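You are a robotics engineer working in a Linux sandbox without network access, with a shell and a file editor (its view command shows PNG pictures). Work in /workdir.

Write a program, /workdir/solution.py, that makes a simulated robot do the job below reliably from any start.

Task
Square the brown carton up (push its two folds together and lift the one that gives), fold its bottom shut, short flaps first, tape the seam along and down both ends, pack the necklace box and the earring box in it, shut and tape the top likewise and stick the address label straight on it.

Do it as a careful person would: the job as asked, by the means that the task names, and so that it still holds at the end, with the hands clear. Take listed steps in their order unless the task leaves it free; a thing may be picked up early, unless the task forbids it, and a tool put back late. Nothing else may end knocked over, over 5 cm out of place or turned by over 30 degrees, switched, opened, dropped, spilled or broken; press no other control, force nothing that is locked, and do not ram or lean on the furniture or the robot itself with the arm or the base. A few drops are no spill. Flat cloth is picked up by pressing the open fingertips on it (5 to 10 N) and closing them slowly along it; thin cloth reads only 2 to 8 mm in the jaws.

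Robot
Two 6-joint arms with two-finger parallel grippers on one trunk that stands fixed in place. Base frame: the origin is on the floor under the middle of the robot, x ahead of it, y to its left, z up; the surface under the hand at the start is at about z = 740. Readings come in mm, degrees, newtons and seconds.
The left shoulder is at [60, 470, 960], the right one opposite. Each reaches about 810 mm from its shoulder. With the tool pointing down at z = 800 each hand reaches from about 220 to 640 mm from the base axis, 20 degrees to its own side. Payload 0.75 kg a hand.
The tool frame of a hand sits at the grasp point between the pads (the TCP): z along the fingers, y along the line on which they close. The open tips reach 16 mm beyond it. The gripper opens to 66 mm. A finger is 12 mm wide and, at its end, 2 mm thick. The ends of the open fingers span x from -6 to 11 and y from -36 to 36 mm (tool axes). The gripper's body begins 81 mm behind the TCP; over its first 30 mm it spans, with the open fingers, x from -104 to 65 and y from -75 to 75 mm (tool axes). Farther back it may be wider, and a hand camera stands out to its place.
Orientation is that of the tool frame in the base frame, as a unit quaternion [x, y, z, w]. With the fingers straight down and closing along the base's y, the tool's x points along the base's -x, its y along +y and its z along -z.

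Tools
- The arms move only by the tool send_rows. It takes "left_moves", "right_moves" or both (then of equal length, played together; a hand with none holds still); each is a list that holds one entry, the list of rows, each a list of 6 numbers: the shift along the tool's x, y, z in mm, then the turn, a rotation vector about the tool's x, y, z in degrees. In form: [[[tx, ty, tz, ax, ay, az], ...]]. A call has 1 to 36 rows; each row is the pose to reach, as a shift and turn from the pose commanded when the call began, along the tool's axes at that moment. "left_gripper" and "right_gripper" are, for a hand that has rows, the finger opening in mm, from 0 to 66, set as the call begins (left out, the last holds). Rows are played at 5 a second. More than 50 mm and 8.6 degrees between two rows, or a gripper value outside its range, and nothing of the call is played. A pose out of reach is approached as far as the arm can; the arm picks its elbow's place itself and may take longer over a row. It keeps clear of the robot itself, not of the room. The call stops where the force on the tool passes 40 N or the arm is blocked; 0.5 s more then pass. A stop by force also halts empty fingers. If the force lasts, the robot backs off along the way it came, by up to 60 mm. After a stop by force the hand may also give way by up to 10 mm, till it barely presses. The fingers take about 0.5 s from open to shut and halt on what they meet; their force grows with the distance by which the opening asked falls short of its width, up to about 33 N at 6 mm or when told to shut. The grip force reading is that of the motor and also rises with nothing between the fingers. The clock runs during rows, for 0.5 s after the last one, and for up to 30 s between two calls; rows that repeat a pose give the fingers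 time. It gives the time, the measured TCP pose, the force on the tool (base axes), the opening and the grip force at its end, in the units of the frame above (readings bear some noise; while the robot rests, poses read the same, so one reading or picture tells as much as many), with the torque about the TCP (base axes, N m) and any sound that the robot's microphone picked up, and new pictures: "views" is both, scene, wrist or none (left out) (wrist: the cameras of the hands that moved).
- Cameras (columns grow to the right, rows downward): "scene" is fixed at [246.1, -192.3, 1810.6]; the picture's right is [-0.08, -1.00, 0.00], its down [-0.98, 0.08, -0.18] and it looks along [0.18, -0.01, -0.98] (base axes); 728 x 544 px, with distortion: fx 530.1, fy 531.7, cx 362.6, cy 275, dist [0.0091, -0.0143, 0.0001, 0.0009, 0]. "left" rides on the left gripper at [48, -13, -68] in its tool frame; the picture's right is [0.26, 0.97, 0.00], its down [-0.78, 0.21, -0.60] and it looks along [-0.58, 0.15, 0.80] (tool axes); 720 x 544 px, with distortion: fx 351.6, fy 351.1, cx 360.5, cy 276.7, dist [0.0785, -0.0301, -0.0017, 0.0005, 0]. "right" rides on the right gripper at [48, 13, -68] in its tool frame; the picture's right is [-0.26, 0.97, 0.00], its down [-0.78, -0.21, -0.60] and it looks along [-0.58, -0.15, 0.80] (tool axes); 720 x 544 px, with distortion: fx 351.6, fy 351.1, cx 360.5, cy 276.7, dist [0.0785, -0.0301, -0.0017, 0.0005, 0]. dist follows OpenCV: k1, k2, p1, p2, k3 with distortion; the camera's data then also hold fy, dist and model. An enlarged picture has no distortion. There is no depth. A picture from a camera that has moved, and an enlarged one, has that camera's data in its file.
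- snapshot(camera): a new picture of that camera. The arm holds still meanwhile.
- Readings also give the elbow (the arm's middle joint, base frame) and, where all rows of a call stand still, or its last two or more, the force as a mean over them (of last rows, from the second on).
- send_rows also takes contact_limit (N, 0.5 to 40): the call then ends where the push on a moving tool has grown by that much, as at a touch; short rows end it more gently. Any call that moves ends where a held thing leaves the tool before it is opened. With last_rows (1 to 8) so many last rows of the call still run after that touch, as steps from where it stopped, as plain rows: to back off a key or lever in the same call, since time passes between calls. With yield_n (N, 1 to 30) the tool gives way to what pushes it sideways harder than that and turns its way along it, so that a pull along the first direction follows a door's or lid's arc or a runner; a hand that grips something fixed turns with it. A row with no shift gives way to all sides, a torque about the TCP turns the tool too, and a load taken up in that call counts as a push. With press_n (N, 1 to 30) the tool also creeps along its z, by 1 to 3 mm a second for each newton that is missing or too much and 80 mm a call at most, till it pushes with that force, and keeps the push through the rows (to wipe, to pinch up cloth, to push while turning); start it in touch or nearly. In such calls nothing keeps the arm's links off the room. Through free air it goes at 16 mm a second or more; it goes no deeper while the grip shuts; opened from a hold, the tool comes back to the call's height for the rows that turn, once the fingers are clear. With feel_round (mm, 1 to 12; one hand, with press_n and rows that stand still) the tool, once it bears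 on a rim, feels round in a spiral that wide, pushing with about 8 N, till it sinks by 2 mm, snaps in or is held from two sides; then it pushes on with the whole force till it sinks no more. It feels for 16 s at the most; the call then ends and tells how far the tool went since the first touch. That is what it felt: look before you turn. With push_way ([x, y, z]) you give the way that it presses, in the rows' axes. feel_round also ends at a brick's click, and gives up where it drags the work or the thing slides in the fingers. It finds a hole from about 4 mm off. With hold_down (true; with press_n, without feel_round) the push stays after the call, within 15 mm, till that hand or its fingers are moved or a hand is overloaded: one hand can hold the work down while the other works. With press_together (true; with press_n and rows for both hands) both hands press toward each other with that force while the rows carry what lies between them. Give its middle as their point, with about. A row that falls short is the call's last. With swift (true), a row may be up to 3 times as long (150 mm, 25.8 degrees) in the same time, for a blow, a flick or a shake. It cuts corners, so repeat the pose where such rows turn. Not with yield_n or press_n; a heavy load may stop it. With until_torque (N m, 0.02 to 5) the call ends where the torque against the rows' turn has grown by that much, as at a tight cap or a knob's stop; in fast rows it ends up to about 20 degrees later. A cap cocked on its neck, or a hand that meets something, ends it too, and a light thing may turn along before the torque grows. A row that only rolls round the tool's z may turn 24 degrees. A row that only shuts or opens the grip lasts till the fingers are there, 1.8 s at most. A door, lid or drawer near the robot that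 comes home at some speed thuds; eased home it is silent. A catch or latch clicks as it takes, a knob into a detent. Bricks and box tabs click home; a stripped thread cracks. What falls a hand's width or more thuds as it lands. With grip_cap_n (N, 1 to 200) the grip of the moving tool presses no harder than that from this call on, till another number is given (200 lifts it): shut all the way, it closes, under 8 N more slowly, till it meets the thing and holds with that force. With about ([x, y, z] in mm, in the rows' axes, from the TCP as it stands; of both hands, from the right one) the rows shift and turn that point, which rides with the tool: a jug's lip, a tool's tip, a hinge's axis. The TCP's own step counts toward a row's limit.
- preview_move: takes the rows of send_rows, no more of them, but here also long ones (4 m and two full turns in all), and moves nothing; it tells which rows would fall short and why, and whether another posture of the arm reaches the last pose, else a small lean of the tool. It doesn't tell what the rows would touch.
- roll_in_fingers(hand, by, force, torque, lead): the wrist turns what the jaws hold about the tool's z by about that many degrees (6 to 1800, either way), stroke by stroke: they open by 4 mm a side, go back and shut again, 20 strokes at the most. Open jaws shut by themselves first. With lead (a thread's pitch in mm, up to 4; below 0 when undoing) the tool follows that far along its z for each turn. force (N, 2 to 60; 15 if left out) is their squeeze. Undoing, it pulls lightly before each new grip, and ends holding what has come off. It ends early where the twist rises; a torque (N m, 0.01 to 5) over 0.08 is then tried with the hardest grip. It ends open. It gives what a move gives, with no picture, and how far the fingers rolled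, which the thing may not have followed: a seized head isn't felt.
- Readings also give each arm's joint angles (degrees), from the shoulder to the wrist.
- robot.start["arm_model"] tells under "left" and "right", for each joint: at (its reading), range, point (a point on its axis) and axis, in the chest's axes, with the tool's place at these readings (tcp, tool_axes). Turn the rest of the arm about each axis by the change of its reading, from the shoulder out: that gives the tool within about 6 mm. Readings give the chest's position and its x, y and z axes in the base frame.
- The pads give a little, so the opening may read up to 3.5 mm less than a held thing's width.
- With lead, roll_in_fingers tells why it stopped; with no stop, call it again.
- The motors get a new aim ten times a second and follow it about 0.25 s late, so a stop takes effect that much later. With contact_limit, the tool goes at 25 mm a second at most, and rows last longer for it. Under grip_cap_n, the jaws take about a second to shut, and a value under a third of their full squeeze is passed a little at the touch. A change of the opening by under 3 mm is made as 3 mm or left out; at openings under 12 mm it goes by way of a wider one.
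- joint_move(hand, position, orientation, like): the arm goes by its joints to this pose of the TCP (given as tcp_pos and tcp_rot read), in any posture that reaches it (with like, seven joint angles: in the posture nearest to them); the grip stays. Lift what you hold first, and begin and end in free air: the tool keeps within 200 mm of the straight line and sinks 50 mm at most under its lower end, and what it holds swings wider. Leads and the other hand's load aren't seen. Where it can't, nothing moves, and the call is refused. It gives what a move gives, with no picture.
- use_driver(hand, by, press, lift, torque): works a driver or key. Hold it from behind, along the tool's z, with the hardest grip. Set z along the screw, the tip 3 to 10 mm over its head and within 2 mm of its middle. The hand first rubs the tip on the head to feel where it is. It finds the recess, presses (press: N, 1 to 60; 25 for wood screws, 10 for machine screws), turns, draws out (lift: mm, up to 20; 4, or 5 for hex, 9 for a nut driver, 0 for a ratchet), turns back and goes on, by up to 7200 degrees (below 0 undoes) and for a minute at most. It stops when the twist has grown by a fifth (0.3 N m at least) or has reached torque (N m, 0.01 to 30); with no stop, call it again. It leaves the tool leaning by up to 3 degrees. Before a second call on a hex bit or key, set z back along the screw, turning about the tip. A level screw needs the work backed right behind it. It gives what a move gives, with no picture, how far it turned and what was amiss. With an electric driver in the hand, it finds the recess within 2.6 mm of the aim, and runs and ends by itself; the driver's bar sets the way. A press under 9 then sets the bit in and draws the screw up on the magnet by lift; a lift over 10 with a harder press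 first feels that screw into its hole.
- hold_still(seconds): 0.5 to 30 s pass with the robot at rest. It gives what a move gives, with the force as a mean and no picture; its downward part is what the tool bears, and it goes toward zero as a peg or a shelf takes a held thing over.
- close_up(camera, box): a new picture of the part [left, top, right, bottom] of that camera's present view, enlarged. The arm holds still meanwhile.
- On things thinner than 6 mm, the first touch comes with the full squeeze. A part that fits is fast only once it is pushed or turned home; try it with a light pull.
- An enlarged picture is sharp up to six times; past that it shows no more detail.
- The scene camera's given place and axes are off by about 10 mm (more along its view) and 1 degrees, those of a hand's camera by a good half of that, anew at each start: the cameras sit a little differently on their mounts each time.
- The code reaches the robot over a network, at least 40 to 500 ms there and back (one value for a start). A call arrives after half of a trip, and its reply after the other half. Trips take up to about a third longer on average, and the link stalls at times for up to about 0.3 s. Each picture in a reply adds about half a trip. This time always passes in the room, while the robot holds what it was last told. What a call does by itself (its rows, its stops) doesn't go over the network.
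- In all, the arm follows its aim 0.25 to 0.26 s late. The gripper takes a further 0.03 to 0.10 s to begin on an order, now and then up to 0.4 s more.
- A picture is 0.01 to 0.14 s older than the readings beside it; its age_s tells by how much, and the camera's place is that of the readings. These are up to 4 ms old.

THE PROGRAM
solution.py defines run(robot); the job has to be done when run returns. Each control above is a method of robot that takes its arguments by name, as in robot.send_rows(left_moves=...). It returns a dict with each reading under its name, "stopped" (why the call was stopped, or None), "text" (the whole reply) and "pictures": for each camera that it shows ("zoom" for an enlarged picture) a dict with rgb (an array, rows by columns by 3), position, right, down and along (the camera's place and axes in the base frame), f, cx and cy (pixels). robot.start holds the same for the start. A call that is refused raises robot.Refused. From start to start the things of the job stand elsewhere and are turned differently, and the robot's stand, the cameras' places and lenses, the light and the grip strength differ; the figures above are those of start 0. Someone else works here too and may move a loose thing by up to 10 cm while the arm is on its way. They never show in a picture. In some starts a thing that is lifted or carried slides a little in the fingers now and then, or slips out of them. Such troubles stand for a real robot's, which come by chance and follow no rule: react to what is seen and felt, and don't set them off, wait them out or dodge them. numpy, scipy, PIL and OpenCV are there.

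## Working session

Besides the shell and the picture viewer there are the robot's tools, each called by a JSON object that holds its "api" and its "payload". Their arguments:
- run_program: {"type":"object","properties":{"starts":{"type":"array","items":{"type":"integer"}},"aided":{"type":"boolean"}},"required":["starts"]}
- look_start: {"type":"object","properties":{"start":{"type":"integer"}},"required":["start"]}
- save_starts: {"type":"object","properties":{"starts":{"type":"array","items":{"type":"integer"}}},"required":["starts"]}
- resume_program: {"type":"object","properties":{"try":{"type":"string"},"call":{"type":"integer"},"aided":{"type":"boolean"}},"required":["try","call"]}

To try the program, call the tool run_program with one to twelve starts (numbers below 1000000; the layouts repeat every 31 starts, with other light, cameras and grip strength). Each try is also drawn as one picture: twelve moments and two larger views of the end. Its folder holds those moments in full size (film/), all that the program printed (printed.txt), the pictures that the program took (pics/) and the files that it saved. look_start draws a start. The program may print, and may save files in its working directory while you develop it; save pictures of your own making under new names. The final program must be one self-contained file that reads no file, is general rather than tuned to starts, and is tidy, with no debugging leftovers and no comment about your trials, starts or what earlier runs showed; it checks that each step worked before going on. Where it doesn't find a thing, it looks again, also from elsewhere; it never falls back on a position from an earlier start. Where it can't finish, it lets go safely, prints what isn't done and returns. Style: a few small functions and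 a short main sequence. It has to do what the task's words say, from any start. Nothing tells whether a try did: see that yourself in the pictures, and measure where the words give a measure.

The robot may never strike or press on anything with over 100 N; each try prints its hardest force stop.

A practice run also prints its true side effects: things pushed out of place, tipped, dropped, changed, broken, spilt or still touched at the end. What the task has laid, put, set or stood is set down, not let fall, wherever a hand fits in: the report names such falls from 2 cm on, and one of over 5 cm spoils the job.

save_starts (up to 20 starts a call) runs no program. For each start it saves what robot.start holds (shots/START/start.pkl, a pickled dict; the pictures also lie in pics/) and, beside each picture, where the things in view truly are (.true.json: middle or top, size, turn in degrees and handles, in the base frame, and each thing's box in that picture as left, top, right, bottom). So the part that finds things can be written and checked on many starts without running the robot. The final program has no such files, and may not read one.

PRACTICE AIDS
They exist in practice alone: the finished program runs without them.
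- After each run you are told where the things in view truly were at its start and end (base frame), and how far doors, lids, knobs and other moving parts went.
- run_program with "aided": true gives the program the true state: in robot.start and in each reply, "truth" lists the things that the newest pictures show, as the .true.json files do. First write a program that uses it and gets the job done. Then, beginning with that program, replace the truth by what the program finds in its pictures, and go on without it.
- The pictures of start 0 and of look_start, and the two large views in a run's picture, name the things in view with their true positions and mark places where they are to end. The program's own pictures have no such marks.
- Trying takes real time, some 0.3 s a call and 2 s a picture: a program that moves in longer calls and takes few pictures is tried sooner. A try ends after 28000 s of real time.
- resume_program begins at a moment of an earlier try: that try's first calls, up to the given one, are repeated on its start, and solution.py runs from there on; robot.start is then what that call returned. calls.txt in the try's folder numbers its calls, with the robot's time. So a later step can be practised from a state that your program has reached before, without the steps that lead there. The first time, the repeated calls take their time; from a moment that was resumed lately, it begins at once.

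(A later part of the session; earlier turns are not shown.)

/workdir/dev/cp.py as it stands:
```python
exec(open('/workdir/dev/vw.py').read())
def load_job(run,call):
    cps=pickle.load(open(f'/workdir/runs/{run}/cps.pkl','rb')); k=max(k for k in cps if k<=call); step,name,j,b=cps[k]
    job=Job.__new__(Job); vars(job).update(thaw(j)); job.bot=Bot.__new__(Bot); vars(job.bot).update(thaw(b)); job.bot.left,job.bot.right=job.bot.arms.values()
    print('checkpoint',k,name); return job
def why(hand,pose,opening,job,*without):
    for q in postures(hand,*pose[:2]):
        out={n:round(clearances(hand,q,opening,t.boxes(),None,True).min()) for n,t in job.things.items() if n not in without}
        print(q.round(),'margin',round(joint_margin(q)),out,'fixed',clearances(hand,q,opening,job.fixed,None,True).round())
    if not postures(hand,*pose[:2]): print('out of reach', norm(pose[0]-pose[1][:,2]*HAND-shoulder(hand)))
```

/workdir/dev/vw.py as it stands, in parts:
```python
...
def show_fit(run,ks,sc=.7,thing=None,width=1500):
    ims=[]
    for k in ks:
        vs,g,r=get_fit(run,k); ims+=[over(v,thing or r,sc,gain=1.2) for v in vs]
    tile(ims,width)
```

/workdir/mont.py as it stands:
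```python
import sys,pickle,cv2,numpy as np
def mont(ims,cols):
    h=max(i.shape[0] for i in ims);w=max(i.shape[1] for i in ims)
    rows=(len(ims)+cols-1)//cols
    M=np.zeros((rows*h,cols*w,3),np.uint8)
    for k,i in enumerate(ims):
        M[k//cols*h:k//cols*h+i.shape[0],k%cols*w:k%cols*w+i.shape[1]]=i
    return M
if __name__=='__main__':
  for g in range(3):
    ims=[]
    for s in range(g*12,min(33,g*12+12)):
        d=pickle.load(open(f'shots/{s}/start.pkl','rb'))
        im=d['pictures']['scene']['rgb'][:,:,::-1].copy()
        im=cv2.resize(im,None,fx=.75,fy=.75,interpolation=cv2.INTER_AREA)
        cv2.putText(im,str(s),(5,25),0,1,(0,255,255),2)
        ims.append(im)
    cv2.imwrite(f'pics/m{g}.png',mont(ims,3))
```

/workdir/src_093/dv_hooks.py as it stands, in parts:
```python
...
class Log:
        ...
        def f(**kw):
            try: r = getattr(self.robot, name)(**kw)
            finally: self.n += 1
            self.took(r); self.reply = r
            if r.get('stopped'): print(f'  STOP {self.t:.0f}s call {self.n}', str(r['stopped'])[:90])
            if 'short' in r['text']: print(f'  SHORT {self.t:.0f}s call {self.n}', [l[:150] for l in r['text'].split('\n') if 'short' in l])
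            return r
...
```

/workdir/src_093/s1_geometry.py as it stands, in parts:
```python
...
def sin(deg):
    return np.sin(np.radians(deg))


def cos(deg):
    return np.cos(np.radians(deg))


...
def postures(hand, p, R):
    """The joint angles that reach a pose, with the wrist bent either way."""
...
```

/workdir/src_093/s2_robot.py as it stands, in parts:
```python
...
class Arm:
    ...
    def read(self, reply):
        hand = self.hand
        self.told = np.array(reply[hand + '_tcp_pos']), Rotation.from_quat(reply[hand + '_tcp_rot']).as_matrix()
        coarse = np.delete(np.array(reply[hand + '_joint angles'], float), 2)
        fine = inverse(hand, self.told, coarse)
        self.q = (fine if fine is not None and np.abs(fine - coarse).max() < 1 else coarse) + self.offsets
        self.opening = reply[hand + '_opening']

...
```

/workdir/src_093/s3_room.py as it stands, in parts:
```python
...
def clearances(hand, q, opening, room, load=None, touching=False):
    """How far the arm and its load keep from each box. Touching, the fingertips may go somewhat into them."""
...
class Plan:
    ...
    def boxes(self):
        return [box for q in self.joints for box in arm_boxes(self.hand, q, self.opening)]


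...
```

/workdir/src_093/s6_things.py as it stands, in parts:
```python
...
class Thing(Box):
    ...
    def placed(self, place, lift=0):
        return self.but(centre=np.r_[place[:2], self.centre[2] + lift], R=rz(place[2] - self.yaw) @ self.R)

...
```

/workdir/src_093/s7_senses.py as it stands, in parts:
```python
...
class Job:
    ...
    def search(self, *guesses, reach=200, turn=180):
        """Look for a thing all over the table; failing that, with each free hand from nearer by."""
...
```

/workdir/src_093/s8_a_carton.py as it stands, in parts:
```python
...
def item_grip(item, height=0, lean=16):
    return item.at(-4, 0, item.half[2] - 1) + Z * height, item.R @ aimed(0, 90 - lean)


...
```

View /workdir/pics/a.png

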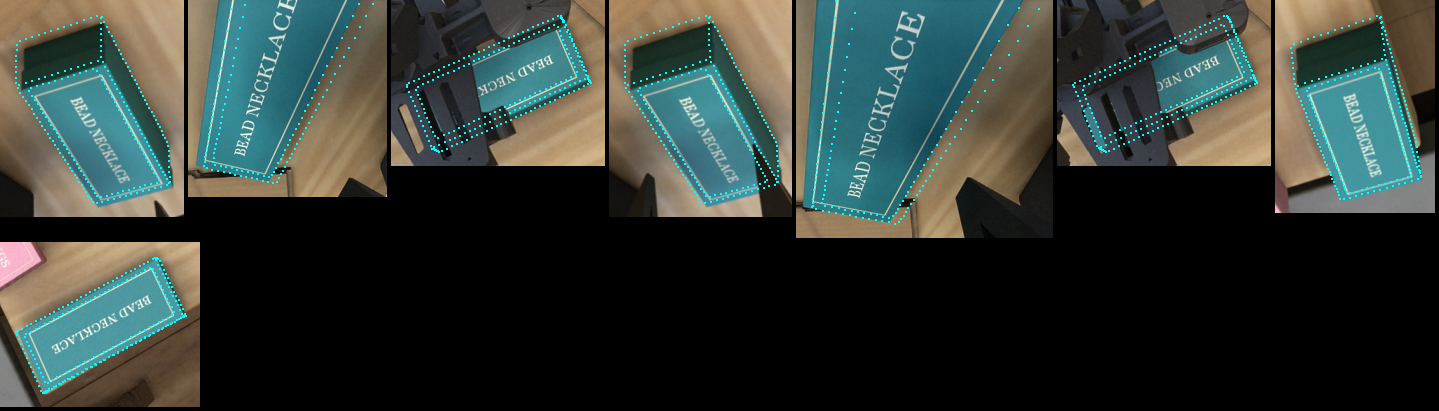

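```bash
cd /workdir; cat dev/dry.py | head -120; python3 - <<'E'
exec(open('dev/cp.py').read())
job=load_job('093_start26',88)
it=job.things['necklace box']; f=job.things['label feeder']
print(it.place,f.place)
for turn in (0,180):
  for lean in (16,32,45):
    for h in (28,0):
        pose=item_grip(it.placed(it.place+[0,0,turn]),h,lean)
        for q in postures('left',*pose)[:2]:
            print(turn,lean,h,q.round(),clearances('left',q,66,f.boxes(),None,True).round(),clearances('left',q,66,f.boxes(),None,False).round())
E
```

```text
import os,sys,glob,pickle,time,traceback
for f in sorted(glob.glob('/workdir/src/s[0-9]_*.py')): exec(compile(open(f).read(),f,'exec'))
np.set_printoptions(precision=0, suppress=True, linewidth=200)
L=pickle.load(open('/workdir/dev/layouts.pkl','rb'))
EDGE={0:(250,250),1:(250,300),2:(250,300),3:(250,250),4:(250,300),5:(250,300),6:(250,300),7:(200,350),8:(250,300),9:(300,250),10:(300,350),11:(350,350),12:(300,300),13:(300,250),14:(250,300),15:(200,350),16:(300,350),17:(250,300),18:(250,300),19:(300,300),20:(300,250),21:(300,200),22:(250,400),23:(300,250),24:(250,350),25:(250,350),26:(300,250),27:(250,400),28:(250,300),29:(300,400),30:(250,300)}
GUNS={1:(435,-432,17),8:(486,-464,2),23:(569,-560,5),7:(424,-465,16),28:(457,-449,7),17:(483,-457,9),2:(480,-460,5),4:(480,-460,5),5:(470,-460,5),9:(530,-520,5),30:(480,-460,5),15:(440,-450,10),3:(470,-500,10)}
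class Fake:
    Refused=OSError
    def __init__(s,n): s.start=pickle.load(open(f'/workdir/shots/{n}/start.pkl','rb'))
def play(self,commands,grips=None,**o):
    for h,c in commands.items(): a=self.arms[h]; a.q=a.goal; a.command=c[-1]; J.rows+=len(c)/len(commands)
    for h,o in (grips or {}).items():
        fn=sys._getframe(2).f_code.co_name; self.arms[h].opening=o if o else {'pick_item':48,'drag_gun':22,'move_by_flap':3}.get(fn,0)
    J.calls+=1
    if 'roll' in (sys._getframe(3).f_code.co_name,): self.sounds+=['rip']*3
Bot.play=play
def jump(self,hand,q=None): a=self.arms[hand]; a.goal=a.q=a.q if q is None else q; a.command=a.aim
Bot.feel_table=lambda s,h,p: s.go(h,shifted(p,Z*8),shifted(p,Z*-3),shifted(p,Z*8))
Bot.jump=jump; Bot.wait=lambda s,t:None
_order=Arm.order
def order(self,q,load=np.zeros(6)):
    r=_order(self,q,load); J.k+=1
    if J.k%2==0 and J.things:
        fs=[]; f=sys._getframe(1)
        while f: fs.append(f.f_code.co_name); f=f.f_back
        fn=next((n for n in fs if n not in ('order','follow','go','<dictcomp>','<listcomp>','together','roll','dab','swing','settle')),'?')
        if fn!='travel':
            ld=skin(self.cargo()) if self.held else None
            groups={n:t.boxes() for n,t in J.things.items()}; groups['fixed']=J.fixed; groups['mate']=bulk(J.bot.arms[other(self.hand)])
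            for n,b in groups.items():
                if n=='carton' and (fn not in ('tape_far_half','tape_near_half','roll_on_wall','roll_on_top','land_roller','seat_gun','take_gun','put_gun_down','drag_gun','flip_gun','peel_label','lay_label','press_label','rise','pick_item','set_item_down')): continue
                if n=='mate' and len(sys._getframe(1).f_locals.get('steps') or sys._getframe(2).f_locals.get('steps') or [])>1: continue
                if n in ('necklace box','earring box') and fn=='pick_item' or n=='tape gun' and fn in ('take_gun','put_gun_down','drag_gun','flip_gun','rise'): continue
                c=clearances(self.hand,q,self.opening,b,None if n=='carton' and 'roll' in fs or n=='fixed' and fn in('put_gun_down','take_gun','set_item_down','pick_item') else ld,True).min()
                k=(fn,self.hand[0],n[:6]); J.hits[k]=min(J.hits.get(k,99),c+(5 if fn=='rise' else 0))
    return r
Arm.order=order
def measure(self,*g): self.things[g[0].name]=g[0]; self.looks+=1; return g[0]
_drag=drag_flat
def drag_flat(job,*a):
    job.hits['sweep',]=clearance(blend(job.carton,job.squaring_place,np.linspace(.1,1,10)),job.room('carton')[len(SURROUNDINGS):]); _drag(job,*a)
_slide=drag_gun
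def drag_gun(job,place,*a):
    job.hits['gunsweep',]=min(job.hits.get(('gunsweep',),99),clearance(blend(job.things['tape gun'],place,np.linspace(.1,1,10)),job.room('tape gun')[len(SURROUNDINGS):])); return _slide(job,place,*a)
def fallen(job):
    for pl in ((450,-330,170),(520,-420,-80),(400,-560,100)):
        job.things['tape gun']=Gun().but(R=rx(180)).placed(pl); put_gun_back(job)
if os.environ.get('FLIP'): STEPS[2:]=[('flip',fallen)]
Job.measure=measure
def see_gun_seat(job): pass
def get_ready(job):
    l=L[job.n]
    for h in SIDE: job.bot.jump(h,WATCH[h])
    job.front,job.left_edge=EDGE[job.n][0]-5,EDGE[job.n][1]
    lf=l['leaflet']; job.leaflet=Box((lf[0]+20,lf[1],873),leaflet_axes(lf[2]),(500,305,10)); job.fixed+=[job.leaflet,span((175,job.left_edge+50,TABLE),(1100,1100,830))]
    gun=job.gun0=Gun().placed(GUNS.get(job.n,l['gun']))
    for t in (Feeder().placed(l['feeder']),gun,ITEMS[0].placed(l['necklace']),ITEMS[1].placed(l['earring']),Carton().resting().placed(l['carton'])): job.things[t.name]=t
STEPS[0]=('look',get_ready)
def find_item(job,item): job.packed.add(item.name)
def is_taped(*a): return True
Bot.view=lambda *a: None
def see_gun_seat(job):
    arm=job.bot.right; arm.held=GUN_HELD
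    if os.environ.get('NOD') and not sys.exc_info()[0]: raise Lost('x')
    if os.environ.get('NOD') and (sys._getframe(1).f_locals.get('friction') or 99)<30: arm.held=Gun().but(centre=PADS + ry(-42) @ [85, 18, 0], R=ry(-42))
_init=Plan.__init__
def init(self,*a,**k):
    _init(self,*a,**k); f=sys._getframe(1)
    while f.f_code.co_name in ('planner','<lambda>','engage','push_plan','fold_plan','<listcomp>'): f=f.f_back
    J.plans.append((f.f_code.co_name,self.hand[0],round(self.score),tuple(x for x in self.key if not isinstance(x,Box))))
Plan.__init__=init
def dry(n,verbose=False):
    global J
    J=Job(Fake(n)); J.n=n; J.k=J.rows=J.calls=J.looks=0; J.hits={}; J.plans=[]; t0=time.time(); out=''
    for what,step in STEPS[:int(os.environ.get('LAST',99))]:
        try: step(J)
        except Trouble as e:
            tb=[f.name for f in traceback.extract_tb(e.__traceback__)][1:]; out=f'FAIL {what}: {e} {tb[-5:]}'; break
    print(n,'sq',J.squaring_place,'b',J.bottom_place,'top',J.top_place,'t',J.turning_place,'park'*int(J.gun_rest.place[1]!=J.gun0.place[1]),'staged',sum(p[0]=='set_item_down' for p in J.plans),f'{time.time()-t0:.0f}s',out)
    low={}
    for p in J.plans:
        if p[2]<-4: low[p[:2]]=min(low.get(p[:2],0),p[2])
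    print('     low',{f'{k[0]}.{k[1]}':v for k,v in low.items()},'hits',{'.'.join(k):round(v) for k,v in J.hits.items() if v<3})
    if verbose:
        print('calls',J.calls,'rows',J.rows,'looks',J.looks)
        for p in J.plans: print('   ',p)
    sys.stdout.flush()
if __name__=='__main__':
    a=sys.argv[1:]; v='-v' in a; ns=[int(x) for x in a if x!='-v'] or range(31)
    if len(ns)>2:
        import multiprocessing as mp
        with mp.Pool(2) as p: p.map(dry,ns,1)
    else:
        for n in ns: dry(n,v)
checkpoint 88 pick_item
[475.8 115.   85.4] [576.7 119.2  13.5]
0 16 28 [ 45.  61.  42. -12.  88. 132.] [36. 16.] [30.  7.]
0 16 28 [ 45.  61.  42. 168. -88. -48.] [36. 16.] [30.  7.]
0 16 0 [ 45.  63.  43. -12.  85. 133.] [20.  2.] [20. -1.]
0 16 0 [ 45.  63.  43. 168. -85. -47.] [20.  2.] [20. -1.]
180 16 28 [ 35.  44.  75.  17.  54. -69.] [21. 11.] [18.  2.]
180 16 28 [  35.   44.   75. -163.  -54.  111.] [21. 11.] [18.  2.]
180 16 0 [ 35.  47.  75.  18.  51. -70.] [5. 3.] [5. 2.]
180 16 0 [  35.   47.   75. -162.  -51.  110.] [5. 3.] [5. 2.]
180 32 28 [ 30.  42.  83.  41.  47. -91.] [11. 12.] [10.  4.]
180 32 28 [  30.   42.   83. -139.  -47.   89.] [11. 12.] [10.  4.]
180 32 0 [ 30.  46.  83.  43.  45. -94.] [-1. -1.] [-1. -1.]
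180 32 0 [  30.   46.   83. -137.  -45.   86.] [-1. -1.] [-1. -1.]
180 45 28 [  26.   44.   87.   61.   49. -111.] [1. 7.] [1. 2.]
180 45 28 [  26.   44.   87. -119.  -49.   69.] [1. 7.] [1. 2.]
180 45 0 [  26.   47.   87.   64.   47. -115.] [1. 2.] [ 1. -1.]
180 45 0 [  26.   47.   87. -116.  -47.   65.] [1. 2.] [ 1. -1.]
```

```bash
cd /workdir; W=210 ./lg 093_start0 500 790 | grep -v " sq " | cut -c1-210 | head -90
```

```text
502 F63 e<move_by_flap [407 -29 -50] q0.67 s2 rls err [0.8 -4.1 0.2] yaw -0.8 shear 91.5/88.1 flaps [0,-15,0,-18]/[0,-16,0,-16]
513 F64 l<move_by_flap [395 -40 -50] q0.68 s2.8 rls err [0.4 -5.1 0.2] yaw -0.8 shear 91.5/None flaps [0,-15,0,-18]/[-,-,0,-17]
513 PICK_ITEM earring box
517 F65 e<pick_item earrin [298 122 4] q0.77 s1.3 rls err [1.6 -2.8 -1.1]
522 F66 pick_item<pack_item earrin [298 122 4] q0.71 s1.3 rls err [1.6 -2.8 -1.1]
531 F67 e<pack_item [394 -40 -49] q0.70 s1.5 rls err [-1.1 -3.9 0.2] yaw -0.4 shear 91.5/88.1 flaps [0,-18,0,-18]/[0,-16,0,-17]
539 F68 pack_item<pack_boxes [398 -38 -50] q0.68 s2.8 rls err [0.5 -5 0.2] yaw -0.7 shear 91.5/None flaps [0,-15,0,-18]/[-,-,0,-17]
542 packed earring box True (array([0.5,-33.4,-28.2]),0,0)
542 == 6 fold and tape the top
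542 FOLD_SHORT_FLAPS
547 F69 e<fold_short_flaps [397 -38 -49] q0.63 s1.6 rls err [-0.9 -3.4 0.2] yaw -0.5 shear 91.5/88.1 flaps [0,-15,0,-18]/[0,-16,0,-17]
554 F70 l<fold_short_flaps [398 -36 -49] q0.75 s2.8 rls err [0.5 -3.7 0.2] yaw -0.4 shear 91.5/None flaps [62,-15,62,-18]/[-,-,-,-17]
554 CRIMP 0
558 F71 e<crimp [397 -37 -50] q0.71 s1.8 rls err [-0.7 -3.8 0.2] yaw -0.6 shear 91.5/88.1 flaps [62,-15,62,-18]/[62,-16,61,-17]
567 F72 l<crimp [403 -44 -50] q0.74 s3 rls err [-0.3 -3.9 0.2] yaw -0.4 shear 91.5/None flaps [88,-15,62,-18]/[-,-,-,-17]
567 CRIMP 2
571 F73 e<crimp [404 -45 -50] q0.73 s1.4 rls err [-0.7 -3.4 0.2] yaw -0.4 shear 91.5/88.1 flaps [88,-15,59,-18]/[87,-16,61,-17]
580 F74 l<crimp [397 -40 -51] q0.75 s2.9 rls err [-0.5 -4 0.2] yaw -1 shear 91.5/None flaps [88,-15,94,-18]/[-,-,-,-17]
580 BARE_ENDS
580 TAPE_FAR_HALF
580 SHUT_LONG_FLAPS
588 F75 e<shut_long_flaps [397 -40 -51] q0.70 s2.1 rls err [-1.1 -2.9 0.2] yaw -1.2 shear 91.5/88.1 flaps [88,-15,100,-18]/[87,-16,96,-17]
590 HOLD_FLAPS
594 F76 e<hold_flaps [401 -42 -50] q0.74 s1.7 rls err [-0.3 -4.8 0.2] yaw -1.2 shear 93/88.1 flaps [93,45,93,92]/[90,44,96,90]
602 F77 l<hold_flaps [400 -40 -50] q0.83 s2.3 rls err [-1.6 -2.8 0.2] yaw -1.3 shear 91.5/88.1 flaps [90,92,90,90]/[91,90,96,90]
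602 DRAG_GUN
605 F78 e<drag_gun tape g [492 -672 2] q0.74 s1.8 rs err [-12.8 -7 0.1]
617 seat [0 0 0] turn -0 q0.60 s0.5 err in gun [-9.2 0.3 -3.6] truth 38 78 [873,1188] F79
621 seat [14.3 0 -3.6] turn 10.2 q0.74 s0.9 err in gun [3.2 0.9 -8.4] truth 114 80 [888,1196] F80
625 roll (15,64.25) rips 1 e [-1.1 -2.1 -2.8] op 21.6
626 roll (15,64.25) rips 0 e [-2.1 -3.1 2.2] op 21.6
627 roll (100,64.25) rips 2 e [-3.1 -2.4 0.6] op 21.8
629 roll (120.5,42) rips 0 e [-1.5 -3.1 1.8] op 22.4
630 force right 34 J3 47 ['roll_on_wall','tape_far_half']
630 roll (122.5,0) rips 0 e [-4.1 -0.8 -1.6] op 22.2
632 roll (120.5,42) rips 0 e [-1.4 -3.6 3.3] op 20.9
633 roll (122.5,0) rips 0 e [-4.7 -1.3 -1.6] op 20.7
634 force right 29 J3 49 ['roll_on_wall','tape_far_half']
635 roll (120.5,42) rips 0 e [-3.5 -4.1 1.3] op 20.9
636 roll (122.5,0) rips 0 e [-5.9 -1.9 -3.4] op 20.7
643 F81 l<tape_far_half [391 -38 -53] q0.67 s1.8 ls err [-1.9 -3.2 0.2] yaw -0.1 shear 91.5/None flaps [90,92,90,92]/[92,90,96,90]
643 TAPE_NEAR_HALF
649 seat [1.1 0 -18 ] turn 3.8 q0.39 s1.3 err in gun [-8.3 11.1 0.4] truth -106 98 [883,1200] F82
653 F83 e<tape_near_half [391 -39 -53] q0.74 s1.3 ls err [-1.5 -3.6 0.2] yaw -0.3 shear 91.5/88.1 flaps [90,92,90,92]/[92,90,96,90]
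657 force right 33 J3 48 ['settle','settle']
660 force right 32 J3 50 ['roll_on_wall','tape_near_half']
660 roll (-120.5,2) rips 1 e [-0.5 -3.7 -2.4] op 19.4
661 roll (-122.5,53) rips 0 e [0.4 -0.6 2.9] op 18.7
662 force right 29 J3 51 ['roll_on_wall','tape_near_half']
663 force right 33 J3 50 ['roll_on_wall','tape_near_half']
663 roll (-120.5,2) rips 0 e [1.3 -4.2 -1.1] op 19.8
664 roll (-122.5,53) rips 0 e [0.4 -0.6 2.7] op 18.5
666 roll (-120.5,2) rips 1 e [7.9 -2.4 -1.9] op 19.8
667 roll (-122.5,53) rips 0 e [-0.4 -0.8 2.4] op 18
668 force right 30 J3 54 ['tape_near_half','shut_and_tape']
673 F84 tape_near_half<shut_and_tape [389 -36 -53] q0.67 s1.3 ls err [-0.4 -4.3 0.2] yaw -0.3 shear 91.5/88.1 flaps [90,92,90,92]/[92,90,96,90]
674 force right 30 J3 48 ['tape_near_half','shut_and_tape']
678 roll (-88,64.25) rips 0 e [-0.3 -2.8 -2.3] op 17.8
679 roll (-88,64.25) rips 0 e [0.1 -4.7 -7.7] op 17.8
680 roll (-88,64.25) rips 0 e [-0 -3.7 -15.2] op 17.8
681 roll (-88,64.25) rips 0 e [0.3 -2.9 -19.4] op 17.8
682 roll (30,64.25) rips 0 e [-0.9 -3.2 -24.4] op 17.8
685 roll (-88,64.25) rips 0 e [1.1 -2.7 -9.1] op 17.8
686 roll (-88,64.25) rips 0 e [1.8 -4.5 -14.5] op 17.8
687 roll (-88,64.25) rips 0 e [2.1 -3.6 -11.1] op 17.8
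688 roll (-88,64.25) rips 0 e [2.8 -0.3 1.7] op 17.6
689 roll (30,64.25) rips 0 e [-3.2 -3.5 -5.5] op 17.8
692 roll (-88,64.25) rips 0 e [0.5 0.1 4.8] op 16.9
693 roll (-88,64.25) rips 0 e [0.6 -1.6 4.8] op 16.9
694 roll (30,64.25) rips 0 e [-3.7 -3.9 -6.2] op 17.4
697 PUT_GUN_DOWN
702 TROUBLE Dropped('stopped in row 16 (right hand): the held thing left the tool') ['shut_top:2303','shut_and_tape:2281','put_gun_down:1962','go:324','follow:321','play:301']
705 views 271 {'brown carton': ([574,-131,792],-29,90),'necklace box': ([555,-168,762],61,0),'red tape gun': ([511,-485,769],50,0)}
705 RECOVER
713 F85 find<recover [394 -44 -44] q0.17 s2.9 rls err [-128.2 143.8 0.2] yaw -14.5 shear 91.5/None flaps [90,92,90,92]/[-,-,-,-]
719 F87 search<find [536 -205 -29] q0.69 s2.8 rls err [-2.2 -6.4 0.2] yaw -0.2 shear 91.5/None flaps [90,89,90,89]/[-,-,-,-]
723 F89 find<recover tape g [503 -491 51] q0.68 s1.2 lsls no truth
723 DRAG_GUN
727 F90 e<drag_gun tape g [501 -492 52] q0.66 s1.7 rls err [-9.6 -7.1 1.7]
739 F91 l<release_gun tape g [427 -496 -6] q0.66 s1.3 ls no truth
739 SLIDE_SHUT
739 TROUBLE NoWay('the right hand has no room to work') ['shut_top:2303','shut_and_tape:2269','bring_carton:2259','slide_shut:1751','clasp:1730','engage:1325','planner:1727','_logged_plan:2491','__init__:526']
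742 views 292 {'brown carton': ([574,-131,792],-29,90)}
742 RECOVER
747 F92 find<recover [536 -206 -29] q0.69 s2.8 rls err [-2.5 -7 0.2] yaw 0.1 shear 91.5/None flaps [90,89,90,92]/[-,-,-,-]
749 F93 find<recover tape g [427 -497 -6] q0.67 s1.3 ls no truth
749 SLIDE_SHUT
749 TROUBLE NoWay('the right hand has no room to work') ['shut_top:2303','shut_and_tape:2269','bring_carton:2259','slide_shut:1751','clasp:1730','engage:1325','planner:1727','_logged_plan:2491','__init__:526']
752 views 300 {'brown carton': ([574,-131,792],-29,90)}
752 RECOVER
```

```bash
cd /workdir; for s in 0 3 7 11 12 13 15 16 21 23 25 26; do echo "== $s"; grep -E "e<drag_gun|engage<drag_gun| seat " runs/093_start$s/log.txt | sed -e 's/  */ /g' -e 's/\[ /[/g' -e 's/\. / /g' -e 's/\.\]/]/g' -e 's/engage<drag_gun tape g//' -e 's/err in gun/e/' | cut -c1-120; done | head -120; python3 - <<'E'
exec(open('dev/vw.py').read())
show_fit('093_start0',[78,79,80,82],.7)
E
```

```text
== 0
68 208s F10  [426 -494 -7] q0.71 s2.5 rls err [-9 -3.4 1.2]
295 821s F37  [487 -677 0] q0.73 s1.8 rs err [-12.8 -6.9 -0.5]
308 852s seat [-4.5 0 6.8] turn 4.8 q0.60 s0.8 e [-8.5 -0.9 -7.2] truth 41.0 86 [954.0, 1265.0] F38
327 906s seat [4.1 0 12.6] turn 7.2 q0.70 s1.6 e [-1.5 6.9 -5.5] truth -36.0 89 [950.0, 1267.0] F40
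605 1623s F78  [492 -672 2] q0.74 s1.8 rs err [-12.8 -7 0.1]
617 1652s seat [0 0 0] turn -0.0 q0.60 s0.5 e [-9.2 0.3 -3.6] truth 38.0 78 [873.0, 1188.0] F79
621 1661s seat [14.3 0 -3.6] turn 10.2 q0.74 s0.9 e [3.2 0.9 -8.4] truth 114.0 80 [888.0, 1196.0] F80
649 1741s seat [1.1 0 -18 ] turn 3.8 q0.39 s1.3 e [-8.3 11.1 0.4] truth -106.0 98 [883.0, 1200.0] F82
727 1958s F90  [501 -492 52] q0.66 s1.7 rls err [-9.6 -7.1 1.7]
== 3
68 199s F10  [469 -510 31] q0.70 s2.3 rls err [-2.3 -3.6 1 ]
250 685s F32  [490 -669 2] q0.68 s0.9 r err [-5.9 -2.1 0.8]
263 712s seat [0 0 0] turn -0.0 q0.44 s0.5 e [-3.3 1.4 -14.4] truth 42.0 85 [953.0, 1264.0] F33
268 722s seat [0.3 -0 11.7] turn 6.0 q0.60 s1.2 e [-4.4 1.1 -2.3] truth 124.0 87 [967.0, 1271.0] F34
288 778s seat [2.8 -0 14.2] turn 6.5 q0.74 s1.3 e [-2.5 3.5 -1.8] truth -51.0 90 [954.0, 1264.0] F36
560 1497s F75  [498 -668 2] q0.69 s0.9 r err [-6.2 -2.1 0.3]
574 1525s seat [0 0 0] turn -0.0 q0.51 s0.3 e [-2.9 0.3 -9.5] truth 49.0 87 [880.0, 1190.0] F76
579 1534s seat [2.5 0 8.6] turn 3.1 q0.58 s1.1 e [-1.5 1.2 -1.4] truth 125.0 88 [894.0, 1198.0] F77
600 1588s seat [0.8 -0 11.7] turn 4.6 q0.76 s1.3 e [-3.6 3.7 -1.5] truth -4.0 88 [883.0, 1195.0] F79
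== 7
66 211s F10  [417 -467 20] q0.66 s2.3 rls err [-6.7 -1.7 4.1]
314 875s F45  [432 -569 4] q0.62 s1.1 rs err [-12.3 -1.5 3 ]
316 879s F46  [430 -570 3] q0.75 s0.9 r err [-13.5 -2.6 2 ]
330 909s seat [0 0 0] turn -0.0 q0.67 s0.4 e [-9.6 -0.3 -13.4] truth 29.0 84 [946.0, 1260.0] F47
334 917s seat [6.8 0 10 ] turn 5.0 q0.55 s1.2 e [-5 -0.9 -2.8] truth 121.0 86 [961.0, 1268.0] F48
354 974s seat [10.4 0 14.9] turn 9.0 q0.76 s1.3 e [-0.2 7.8 -2.2] truth -24.0 87 [948.0, 1268.0] F50
600 1618s F80  [456 -553 -6] q0.67 s1.1 rs err [-13 -0.2 0.9]
613 1647s seat [0 0 0] turn -0.0 q0.65 s0.4 e [-8 1 -15.5] truth 33.0 83 [874.0, 1187.0] F81
619 1658s seat [11.1 0 15.4] turn 7.8 q0.60 s1.1 e [0.5 0.4 -0.6] truth 121.0 85 [889.0, 1197.0] F82
640 1717s seat [10.3 0 17.1] turn 9.4 q0.75 s1.3 e [-0.7 9.1 -2.4] truth -40.0 89 [880.0, 1199.0] F84
== 11
68 200s F10  [545 -364 8] q0.66 s2.9 rls err [-12.5 0.1 0.4]
237 654s F30  [585 -570 2] q0.67 s1.9 rs err [-12 1.2 0.7]
249 680s seat [-1 0 6.8] turn 4.4 q0.71 s1.2 e [-3.1 5.3 -4 ] truth 45.0 86 [955.0, 1265.0] F31
271 736s seat [2.6 0 7.7] turn 3.8 q0.71 s2.2 e [-1.9 13.2 -3.5] truth -60.0 91 [951.0, 1268.0] F33
512 1343s F63  [589 -564 7] q0.67 s1.9 rs err [-11.6 -0.8 1.9]
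524 1370s seat [2.9 -0 6 ] turn 4.3 q0.64 s1.3 e [-2.4 5.9 -4.4] truth 41.0 86 [878.0, 1189.0] F64
545 1423s seat [4.9 -0 10.5] turn 6.3 q0.69 s2.1 e [-2 14 -4.6] truth -28.0 88 [876.0, 1195.0] F66
== 12
67 197s F10  [611 -477 -1] q0.35 s2.1 rls err [-10.7 14.6 5 ]
253 681s F32  [540 -636 2] q0.64 s0.9 r err [-16.6 -1 2.1]
255 684s F33  [539 -637 1] q0.68 s0.8 r err [-17.8 -1.6 1.3]
269 712s seat [0 0 0] turn -0.0 q0.56 s0.4 e [-6.4 2.5 -3.2] truth 59.0 87 [951.0, 1262.0] F34
275 722s seat [8.2 0 7.5] turn 2.1 q0.66 s1.2 e [2.5 -0.9 5.1] truth 132.0 88 [968.0, 1270.0] F35
296 780s seat [6.6 0 14.5] turn 2.7 q0.63 s1.4 e [-1 7.7 9 ] truth -7.0 88 [953.0, 1266.0] F37
== 13
255 682s F33  [537 -558 -6] q0.65 s1.7 rs err [-2.8 -0.6 1.3]
267 709s seat [-4.3 -0 8.2] turn 3.3 q0.53 s1.2 e [-4.5 3.9 -0.6] truth 55.0 87 [956.0, 1268.0] F34
287 762s seat [2.3 -0 10.6] turn 4.8 q0.62 s2.1 e [-0.6 7.9 -1.3] truth -25.0 89 [952.0, 1263.0] F36
529 1361s F67  [539 -555 -6] q0.66 s1.7 rs err [-3.7 0.7 1 ]
540 1386s seat [4 0 10.8] turn 4.9 q0.53 s1.2 e [2.6 4.1 -2.3] truth 44.0 86 [883.0, 1194.0] F68
560 1437s seat [0.7 0 13.3] turn 6.1 q0.60 s2.0 e [-2.3 8.2 -1.9] truth -28.0 89 [880.0, 1191.0] F70
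== 15
66 214s F10  [464 -459 -4] q0.66 s2.8 rls err [-7.6 3.9 2.5]
249 761s F32  [440 -568 3] q0.70 s1.9 rs err [-9.8 -0.3 1.6]
259 788s seat [-0.5 -0 -0 ] turn 2.3 q0.68 s1.3 e [-3.7 1.7 -0.9] truth 49.0 88 [956.0, 1264.0] F33
278 846s seat [5.4 -0 5.9] turn 5.2 q0.81 s2.1 e [-1.3 11.3 -1 ] truth -23.0 87 [949.0, 1269.0] F35
558 1690s F72  [455 -563 5] q0.68 s1.9 rs err [-11.2 -2.7 0.6]
571 1720s seat [5.9 0 0.6] turn 0.7 q0.60 s1.3 e [4.4 2 -5.3] truth 37.0 87 [883.0, 1193.0] F73
590 1776s seat [4.6 0 6 ] turn 3.9 q0.77 s2.2 e [-0.4 8.7 -1.9] truth -13.0 87 [876.0, 1195.0] F75
== 16
67 204s F10  [539 -404 -11] q0.75 s2.1 rls err [-2.9 5 0.8]
252 714s F32  [541 -571 2] q0.78 s0.9 r err [-2 1.9 1 ]
265 741s seat [0 0 0] turn -0.0 q0.53 s0.5 e [-5.5 0.6 -4.7] truth 32.0 85 [950.0, 1262.0] F33
268 748s seat [4.5 0 8.2] turn 6.1 q0.73 s1.2 e [-1.5 0.7 3.3] truth 122.0 86 [964.0, 1270.0] F34
289 807s seat [7.1 0 11.6] turn 8.0 q0.68 s1.4 e [-0.6 4.4 2.3] truth -27.0 89 [951.0, 1265.0] F36
532 1447s F69  [551 -563 4] q0.77 s1.0 r err [-1.8 2.1 3.3]
534 1450s F70  [551 -562 2] q0.80 s0.9 r err [-2.2 2.7 0.9]
546 1475s seat [0 0 0] turn -0.0 q0.56 s0.5 e [-5.7 1.5 -6.3] truth 35.0 85 [875.0, 1186.0] F71
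552 1485s seat [1.7 0 8.2] turn 5.5 q0.71 s1.2 e [-4.2 1.6 1.9] truth 122.0 86 [890.0, 1197.0] F72
573 1543s seat [4.5 0 12.4] turn 7.1 q0.71 s1.2 e [-2.1 4.4 2.8] truth -28.0 89 [877.0, 1191.0] F74
== 21
69 258s F10  [547 -564 5] q0.65 s2.8 rls err [3.7 -1.9 2.7]
299 973s F39  [547 -727 3] q0.61 s1.8 rs err [1.3 -2.8 1.8]
313 1009s seat [-4.7 0 4.3] turn 2.6 q0.69 s1.2 e [-3.4 -3 2.1] truth 55.0 87 [959.0, 1269.0] F40
332 1067s seat [0.1 0 7.3] turn 4.5 q0.70 s2.0 e [-1.3 -1.7 1.8] truth 11.0 88 [955.0, 1266.0] F42
601 1843s F75  [553 -722 2] q0.61 s1.8 rs err [1.3 -3.1 1.2]
613 1876s seat [1.1 0 6.7] turn 2.2 q0.53 s1.1 e [1 -3 1.6] truth 44.0 87 [884.0, 1194.0] F76
633 1936s seat [-1.2 0 11.3] turn 3.5 q0.68 s2.0 e [-3.7 -1.5 3.6] truth 9.0 88 [881.0, 1193.0] F78
== 23
262 692s F33  [570 -566 6] q0.58 s1.8 rs err [1.2 -6.1 1.2]
265 696s F34  [571 -566 6] q0.62 s1.9 rs err [1.5 -5.8 1 ]
279 725s seat [-5.4 0 20 ] turn 9.0 q0.73 s1.2 e [-9 1.3 -0.1] truth 46.0 82 [952.0, 1265.0] F35
299 777s seat [-3.7 -0 24.6] turn 11.3 q0.73 s2.2 e [-8.3 10.6 -0.5] truth -42.0 89 [948.0, 1266.0] F37
567 1456s F70  [577 -577 4] q0.56 s1.9 rs err [1.5 -5.6 0.7]
578 1482s seat [-3.3 0 14.2] turn 2.3 q0.57 s1.3 e [-9.7 0.5 0.6] truth 66.0 89 [878.0, 1187.0] F71
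599 1534s seat [-0 0 15.4] turn 2.9 q0.70 s2.2 e [-8.3 2.7 0.1] truth -134.0 91 [879.0, 1187.0] F73
== 25
67 205s F10  [471 -394 -2] q0.74 s2.8 rls err [2.4 -4.6 0.4]
261 755s F34  [494 -572 1] q0.72 s1.8 rs err [0.1 -4.6 0.1]
273 783s seat [-2.5 0 12.2] turn 4.4 q0.76 s1.2 e [-5 -3.9 -1.6] truth 52.0 87 [953.0, 1265.0] F35
294 839s seat [2 0 14.7] turn 5.9 q0.75 s2.1 e [-2.2 -1.6 -2.8] truth -40.0 90 [953.0, 1262.0] F37
356 997s F48  [312 -386 91] q0.45 s2.6 rls err [3.5 -4.5 2.2] tilt 176
371 1025s F50  [466 -454 33] q0.58 s2.5 rls err [-0.5 -8.3 -0.3] tilt 174
401 1080s F56  [451 -376 17] q0.51 s2.3 rls err [1.1 -6.9 -0.2] tilt 176
414 1104s F58  [464 -459 31] q0.51 s2.5 rls err [1.3 -10 -0.9] tilt 175
435 1165s F60  [455 -433 31] q0.63 s2.4 rls err [4 -7.4 -1 ]
646 1711s F87  [491 -569 0] q0.76 s1.8 rs err [-0.7 -3.9 0 ]
661 1741s seat [-1.8 -0 10 ] turn 4.0 q0.75 s1.2 e [-4.2 -4.4 -1.5] truth 46.0 87 [881.0, 1191.0] F88
681 1794s seat [-0.4 -0 14 ] turn 6.0 q0.75 s2.1 e [-3.6 -1.3 -1.6] truth 3.0 89 [883.0, 1193.0] F90
== 26
263 734s F33  [555 -564 7] q0.62 s1.9 rs err [4.4 -3.8 3 ]
275 762s seat [-4.4 -0 10.8] turn 3.3 q0.52 s1.3 e [-4.8 -0.9 1.2] truth 56.0 88 [956.0, 1267.0] F34
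296 817s seat [-0.7 -0 13.2] turn 4.8 q0.65 s2.2 e [-2.6 2.6 0.6] truth -26.0 89 [953.0, 1265.0] F36
538 1442s F67  [561 -564 8] q0.64 s2.0 rs err [3.8 -3.2 1.5]
552 1472s seat [-5.1 0 9.6] turn 3.8 q0.48 s1.2 e [-4.8 -1 1.8] truth 48.0 87 [885.0, 1196.0] F68
571 1523s seat [-2.8 0 13 ] turn 6.0 q0.58 s2.1 e [-4.8 2.5 1.5] truth -21.0 89 [880.0, 1192.0] F70
```

View /workdir/pics/a.png

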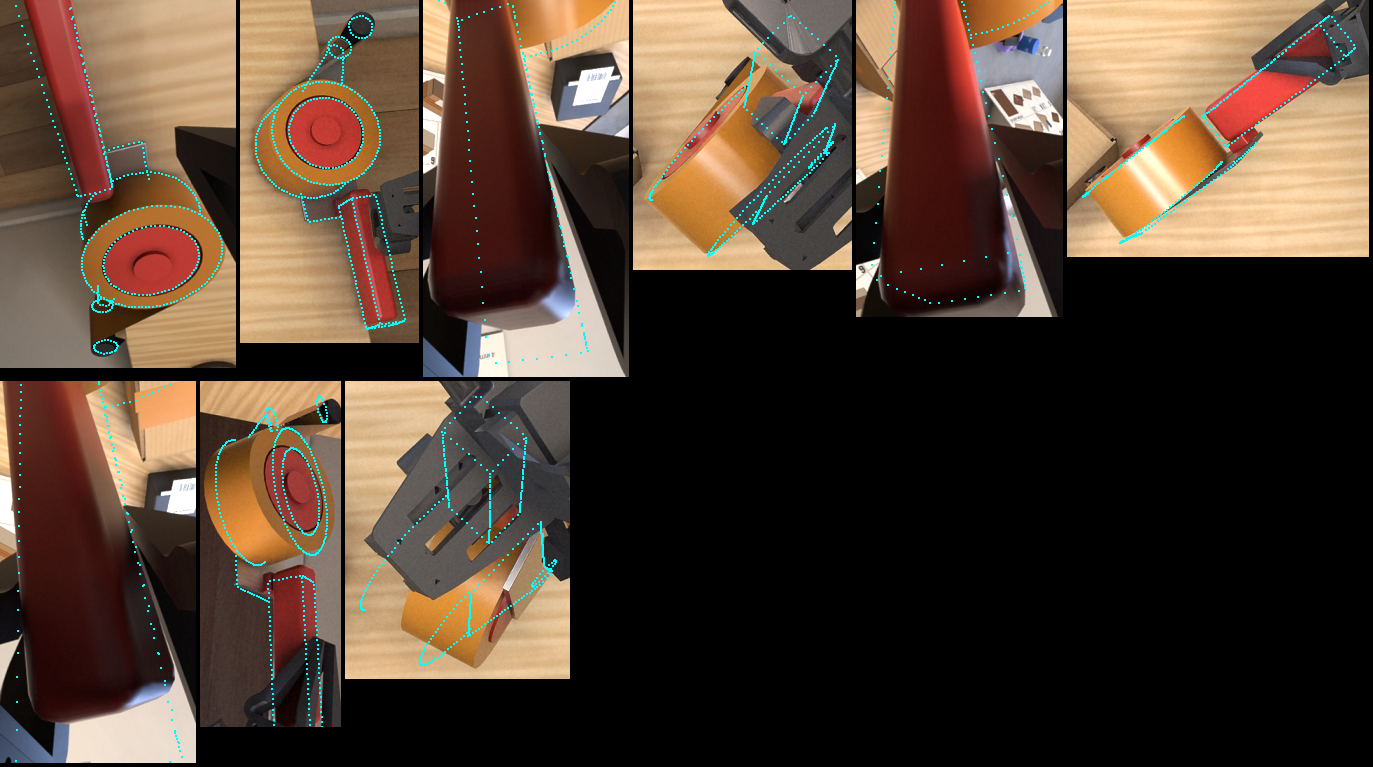

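```bash
cd /workdir; python3 - <<'E'
import re,glob,numpy as np
for f in sorted(glob.glob('runs/09[23]_start*/log.txt')):
    out=[];ops=[]
    for l in open(f):
        m=re.search(r' seat \[\s*([-\d.]+)\s+([-\d.]+)\s+([-\d.]+)\s*\] turn ([-\d.]+) q([\d.]+) s([\d.]+)',l)
        if m and float(m[6])>.75:
            x,z,t=float(m[1]),float(m[3]),np.radians(float(m[4])); a,b=-88-x,-2-z
            out.append(f'({a*np.cos(t)+b*np.sin(t):.0f},{-a*np.sin(t)+b*np.cos(t):.0f})')
        m=re.search(r' op ([\d.]+)',l)
        if m: ops.append(float(m[1]))
    print(f[5:-8],' '.join(out),'op',(min(ops),np.median(ops),max(ops)) if ops else '')
E
grep -h MOVED runs/09[0123]_start*/log.txt | cut -c1-120 | head -30; grep -H TROUBLE runs/093_start*/log.txt | sed 's/runs.093_//; s/.log.txt//' | cut -c1-170 | awk -F: '{c[$1]++; if(c[$1]<=4) print}'
```

```text
092_start11 (-89,-3) (-87,0) (-89,-2) (-89,-3) op (21.8, np.float64(21.8), 22.9)
092_start12  op 
092_start15 (-97,-3) (-89,-5) (-97,-6) (-99,-4) (-92,-4) (-97,-5) (-101,-5) (-99,-5) (-99,-5) op (22.0, np.float64(22.0), 26.6)
092_start21  op 
092_start22 (-86,-9) (-85,-22) (-92,-7) op (21.6, np.float64(21.8), 23.2)
092_start27 (-92,-5) (-95,-4) (-87,-7) (-90,-9) op (21.6, np.float64(21.6), 22.9)
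092_start3 (-94,-8) (-95,-10) (-127,-26) (-106,-17) (-113,-19) (-93,-18) op (21.8, np.float64(21.8), 23.0)
092_start30 (-96,-4) (-97,-5) (-95,-3) (-96,-4) (-94,-3) (-96,-5) op (21.8, np.float64(21.8), 22.9)
092_start4 (-92,-7) (-93,-8) (-94,-2) (-89,-3) (-93,-7) op (21.6, np.float64(21.8), 23.1)
092_start7 (-104,-5) (-104,-24) (-106,-25) (-100,-8) op (21.9, np.float64(22.75), 25.3)
092_start8 (-92,-6) (-91,-7) (-99,-5) (-92,-5) op (21.7, np.float64(21.7), 23.1)
092_start9 (-88,-5) (-88,-9) (-87,-5) (-90,-7) op (21.7, np.float64(21.7), 23.0)
093_start0 (-84,-2) (-93,-3) (-100,20) (-88,22) op (16.9, np.float64(20.25), 22.9)
093_start11 (-87,-2) (-91,-4) (-91,-1) (-94,-2) op (21.8, np.float64(21.8), 23.1)
093_start12 (-96,-6) (-95,-12) op (21.8, np.float64(21.8), 23.0)
093_start13 (-84,-5) (-91,-5) (-93,-5) (-90,-6) op (21.8, np.float64(21.8), 22.9)
093_start15 (-88,2) (-94,1) (-94,-1) (-93,-2) op (22.0, np.float64(22.0), 24.8)
093_start16 (-93,-0) (-96,-0) (-90,-2) (-94,-3) op (21.8, np.float64(21.8), 24.8)
093_start21 (-84,-3) (-89,-2) (-89,-5) (-87,-8) op (21.6, np.float64(21.6), 22.7)
093_start23 (-85,-9) (-88,-10) (-85,-13) (-89,-13) op (21.8, np.float64(21.8), 24.2)
093_start25 (-86,-8) (-91,-7) (-87,-6) (-89,-7) op (21.8, np.float64(21.8), 22.9)
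093_start26 (-84,-8) (-88,-8) (-83,-6) (-86,-6) op (21.7, np.float64(21.7), 22.9)
093_start3 (-89,-4) (-92,-6) (-91,-6) (-90,-7) op (21.8, np.float64(21.8), 23.0)
093_start7 (-95,-4) (-100,-1) (-101,-4) (-100,-3) op (21.9, np.float64(21.9), 23.7)
118 270s   MOVED necklace box [387.5  12.9  29.7] [437.0, 112.0, 755.0] 120.0 0
531 1386s   MOVED necklace box [408.1 -29.6 -48.9] [292.0, 196.0, 755.0] -90.0 0
336 931s   MOVED tape gun [ 581.1 -385.5   33.8] [308.0, -381.0, 767.0] 89.0 176
start0:480 1296s TROUBLE Lost('the earring box has moved') ['pack_boxes:2298', 'pack_item:1507', 'pick_item:1451']
start0:702 1892s TROUBLE Dropped('stopped in row 16 (right hand): the held thing left the tool') ['shut_top:2303', 'shut_and_tape:2281', 'put_gun_down:1962', 'go:324', 'f
start0:739 1983s TROUBLE NoWay('the right hand has no room to work') ['shut_top:2303', 'shut_and_tape:2269', 'bring_carton:2259', 'slide_shut:1751', 'clasp:1730', 'engage
start0:749 1989s TROUBLE NoWay('the right hand has no room to work') ['shut_top:2303', 'shut_and_tape:2269', 'bring_carton:2259', 'slide_shut:1751', 'clasp:1730', 'engage
start12:332 879s TROUBLE Lost('the tape gun is not seen') ['shut_and_tape:2281', 'put_gun_down:1964', 'release_gun:1919', 'leave:1349', '_logged_measure:2479', 'measure:1
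start12:420 1132s TROUBLE Lost('the carton is not seen') ['turn_carton:2290', 'turn_over:1775', 'leave:1349', '_logged_measure:2479', 'measure:1275']
start12:450 1255s TROUBLE Lost('the carton was not found') ['recover:2361', 'find:1304', 'search:1297']
start12:483 1405s TROUBLE Lost('the carton was not found') ['recover:2361', 'find:1304', 'search:1297']
start16:321 906s TROUBLE Lost('the tape gun is not seen') ['shut_and_tape:2281', 'put_gun_down:1964', 'release_gun:1919', 'leave:1349', '_logged_measure:2479', 'measure:1
start21:175 558s TROUBLE Trouble('stopped in row 20 (right hand): the force on the tool passed its limit at 43 N (the readings are from after the stop)') ['square_carton:
start21:414 1318s TROUBLE Trouble('stopped in row 3 (left hand): the force on the tool passed its limit at 40 N (the readings are from after the stop)') ['turn_carton:229
start25:325 922s TROUBLE Dropped('stopped in row 29 (right hand): the held thing left the tool') ['shut_and_tape:2281', 'put_gun_down:1959', 'go:324', 'follow:321', 'play
start25:378 1042s TROUBLE Dropped('stopped in row 19 (right hand): the held thing left the tool') ['recover:2366', 'put_gun_back:2307', 'flip_gun:1936', 'go:324', 'follow
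start26:625 1663s TROUBLE Lost('the label feeder is not seen') ['stick_label:2315', 'peel_label:2181', 'engage:1329', '_logged_measure:2479', 'measure:1275']
start26:647 1707s TROUBLE Lost('the label feeder is not seen') ['stick_label:2315', 'peel_label:2181', 'engage:1329', '_logged_measure:2479', 'measure:1275']
start26:669 1747s TROUBLE Lost('the label feeder is not seen') ['stick_label:2315', 'peel_label:2181', 'engage:1329', '_logged_measure:2479', 'measure:1275']
start26:691 1785s TROUBLE Lost('the label feeder is not seen') ['stick_label:2315', 'peel_label:2181', 'engage:1329', '_logged_measure:2479', 'measure:1275']
start3:324 878s TROUBLE Lost('the tape gun is not seen') ['shut_and_tape:2281', 'put_gun_down:1964', 'release_gun:1919', 'leave:1349', '_logged_measure:2479', 'measure:12
start7:92 261s TROUBLE Dropped('stopped in row 4 (left hand): the held thing left the tool') ['make_room:2253', 'clear_the_way:1500', 'pick_item:1458', 'go:324', 'follow:
start7:123 324s TROUBLE Lost('the necklace box has moved') ['make_room:2253', 'clear_the_way:1500', 'pick_item:1451']
```

```bash
cd /workdir; W=200 ./lg 093_start12 335 400 | head -24; python3 - <<'E'
import cv2,glob
fs=sorted(glob.glob('/workdir/runs/093_start12/film/*.png')); print(fs)
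exec(open('dev/vw.py').read())
show_fit('093_start12',[54,55,56],.6)
E
```

```text
335 views 124 {'brown carton': ([328,-129,866],-44,90),'necklace box': ([412,241,755],-134,0),'earring box': ([541,213,757],-92,0)}
335 RECOVER
340 F41 find<recover [385 -78 -42] q0.50 s3 rls err [2.3 -3.3 -0.5] yaw 1.8 flaps [90,92,90,92]/[94,-,-,90]
342 F43 find<recover tape g [567 -585 4] q0.63 s0.3 ll no truth
346 F45 search<find tape g [562 -591 1] q0.57 s0.3 l no truth
351 F47 search<find tape g [561 -617 7] q0.67 s1 rl err [-10.6 -3.9 1 ]
352 F48 find<find_item earrin [539 202 -3] q0.62 s1 s err [-2.2 -11.4 -0.9]
352 packed earring box False (array([-79.5,320.7,-108.5]),40,0)
353 F49 find<find_item neckla [412 235 -45] q0.89 s1 s err [0.1 -6.3 -0.7]
353 packed necklace box False (array([-193.9,254.9,-110.5]),-2,0)
353 SLIDE_SHUT
359 F50 e<clasp [386 -78 -44] q0.62 s2.2 rls err [3.1 -2.7 -0.5] yaw -0.4 shear 88.5/88.5 flaps [90,92,90,92]/[94,90,94,90]
371 F51 l<slide_shut [395 -86 -47] q0.47 s2.9 rls err [3.3 -1 -0.5] yaw 1.9 shear 88.5/None flaps [90,92,90,92]/[94,-,-,90]
371 BARE_ENDS
375 force right 30 J3 42 ['swing','travel']
376 taped [48 0 52.2] True view 151
376 taped [108.5 0 28 ] True view 151
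378 taped [-48 0 52.2] True view 152
378 taped [-108.5 0 28 ] True view 152
378 == 4 turn the over
378 SLIDE_SHUT
385 F52 e<clasp [396 -87 -49] q0.62 s2.2 rls err [2.3 -2.5 -0.5] yaw -0.5 shear 88.5/88.5 flaps [90,92,90,92]/[94,90,94,90]
397 F53 l<slide_shut [411 -88 -84] q0.46 s2.9 rls err [0 -2.7 -0.5] yaw 0.2 shear 88.5/None flaps [90,92,90,92]/[94,-,-,90]
397 TURN_OVER
['/workdir/runs/093_start12/film/00_0s.png', '/workdir/runs/093_start12/film/01_94s.png', '/workdir/runs/093_start12/film/02_145s.png', '/workdir/runs/093_start12/film/03_306s.png', '/workdir/runs/093_start12/film/04_455s.png', '/workdir/runs/093_start12/film/05_823s.png', '/workdir/runs/093_start12/film/06_937s.png', '/workdir/runs/093_start12/film/07_1164s.png', '/workdir/runs/093_start12/film/08_1316s.png', '/workdir/runs/093_start12/film/09_1557s.png', '/workdir/runs/093_start12/film/10_1660s.png', '/workdir/runs/093_start12/film/11_1745s.png']
```

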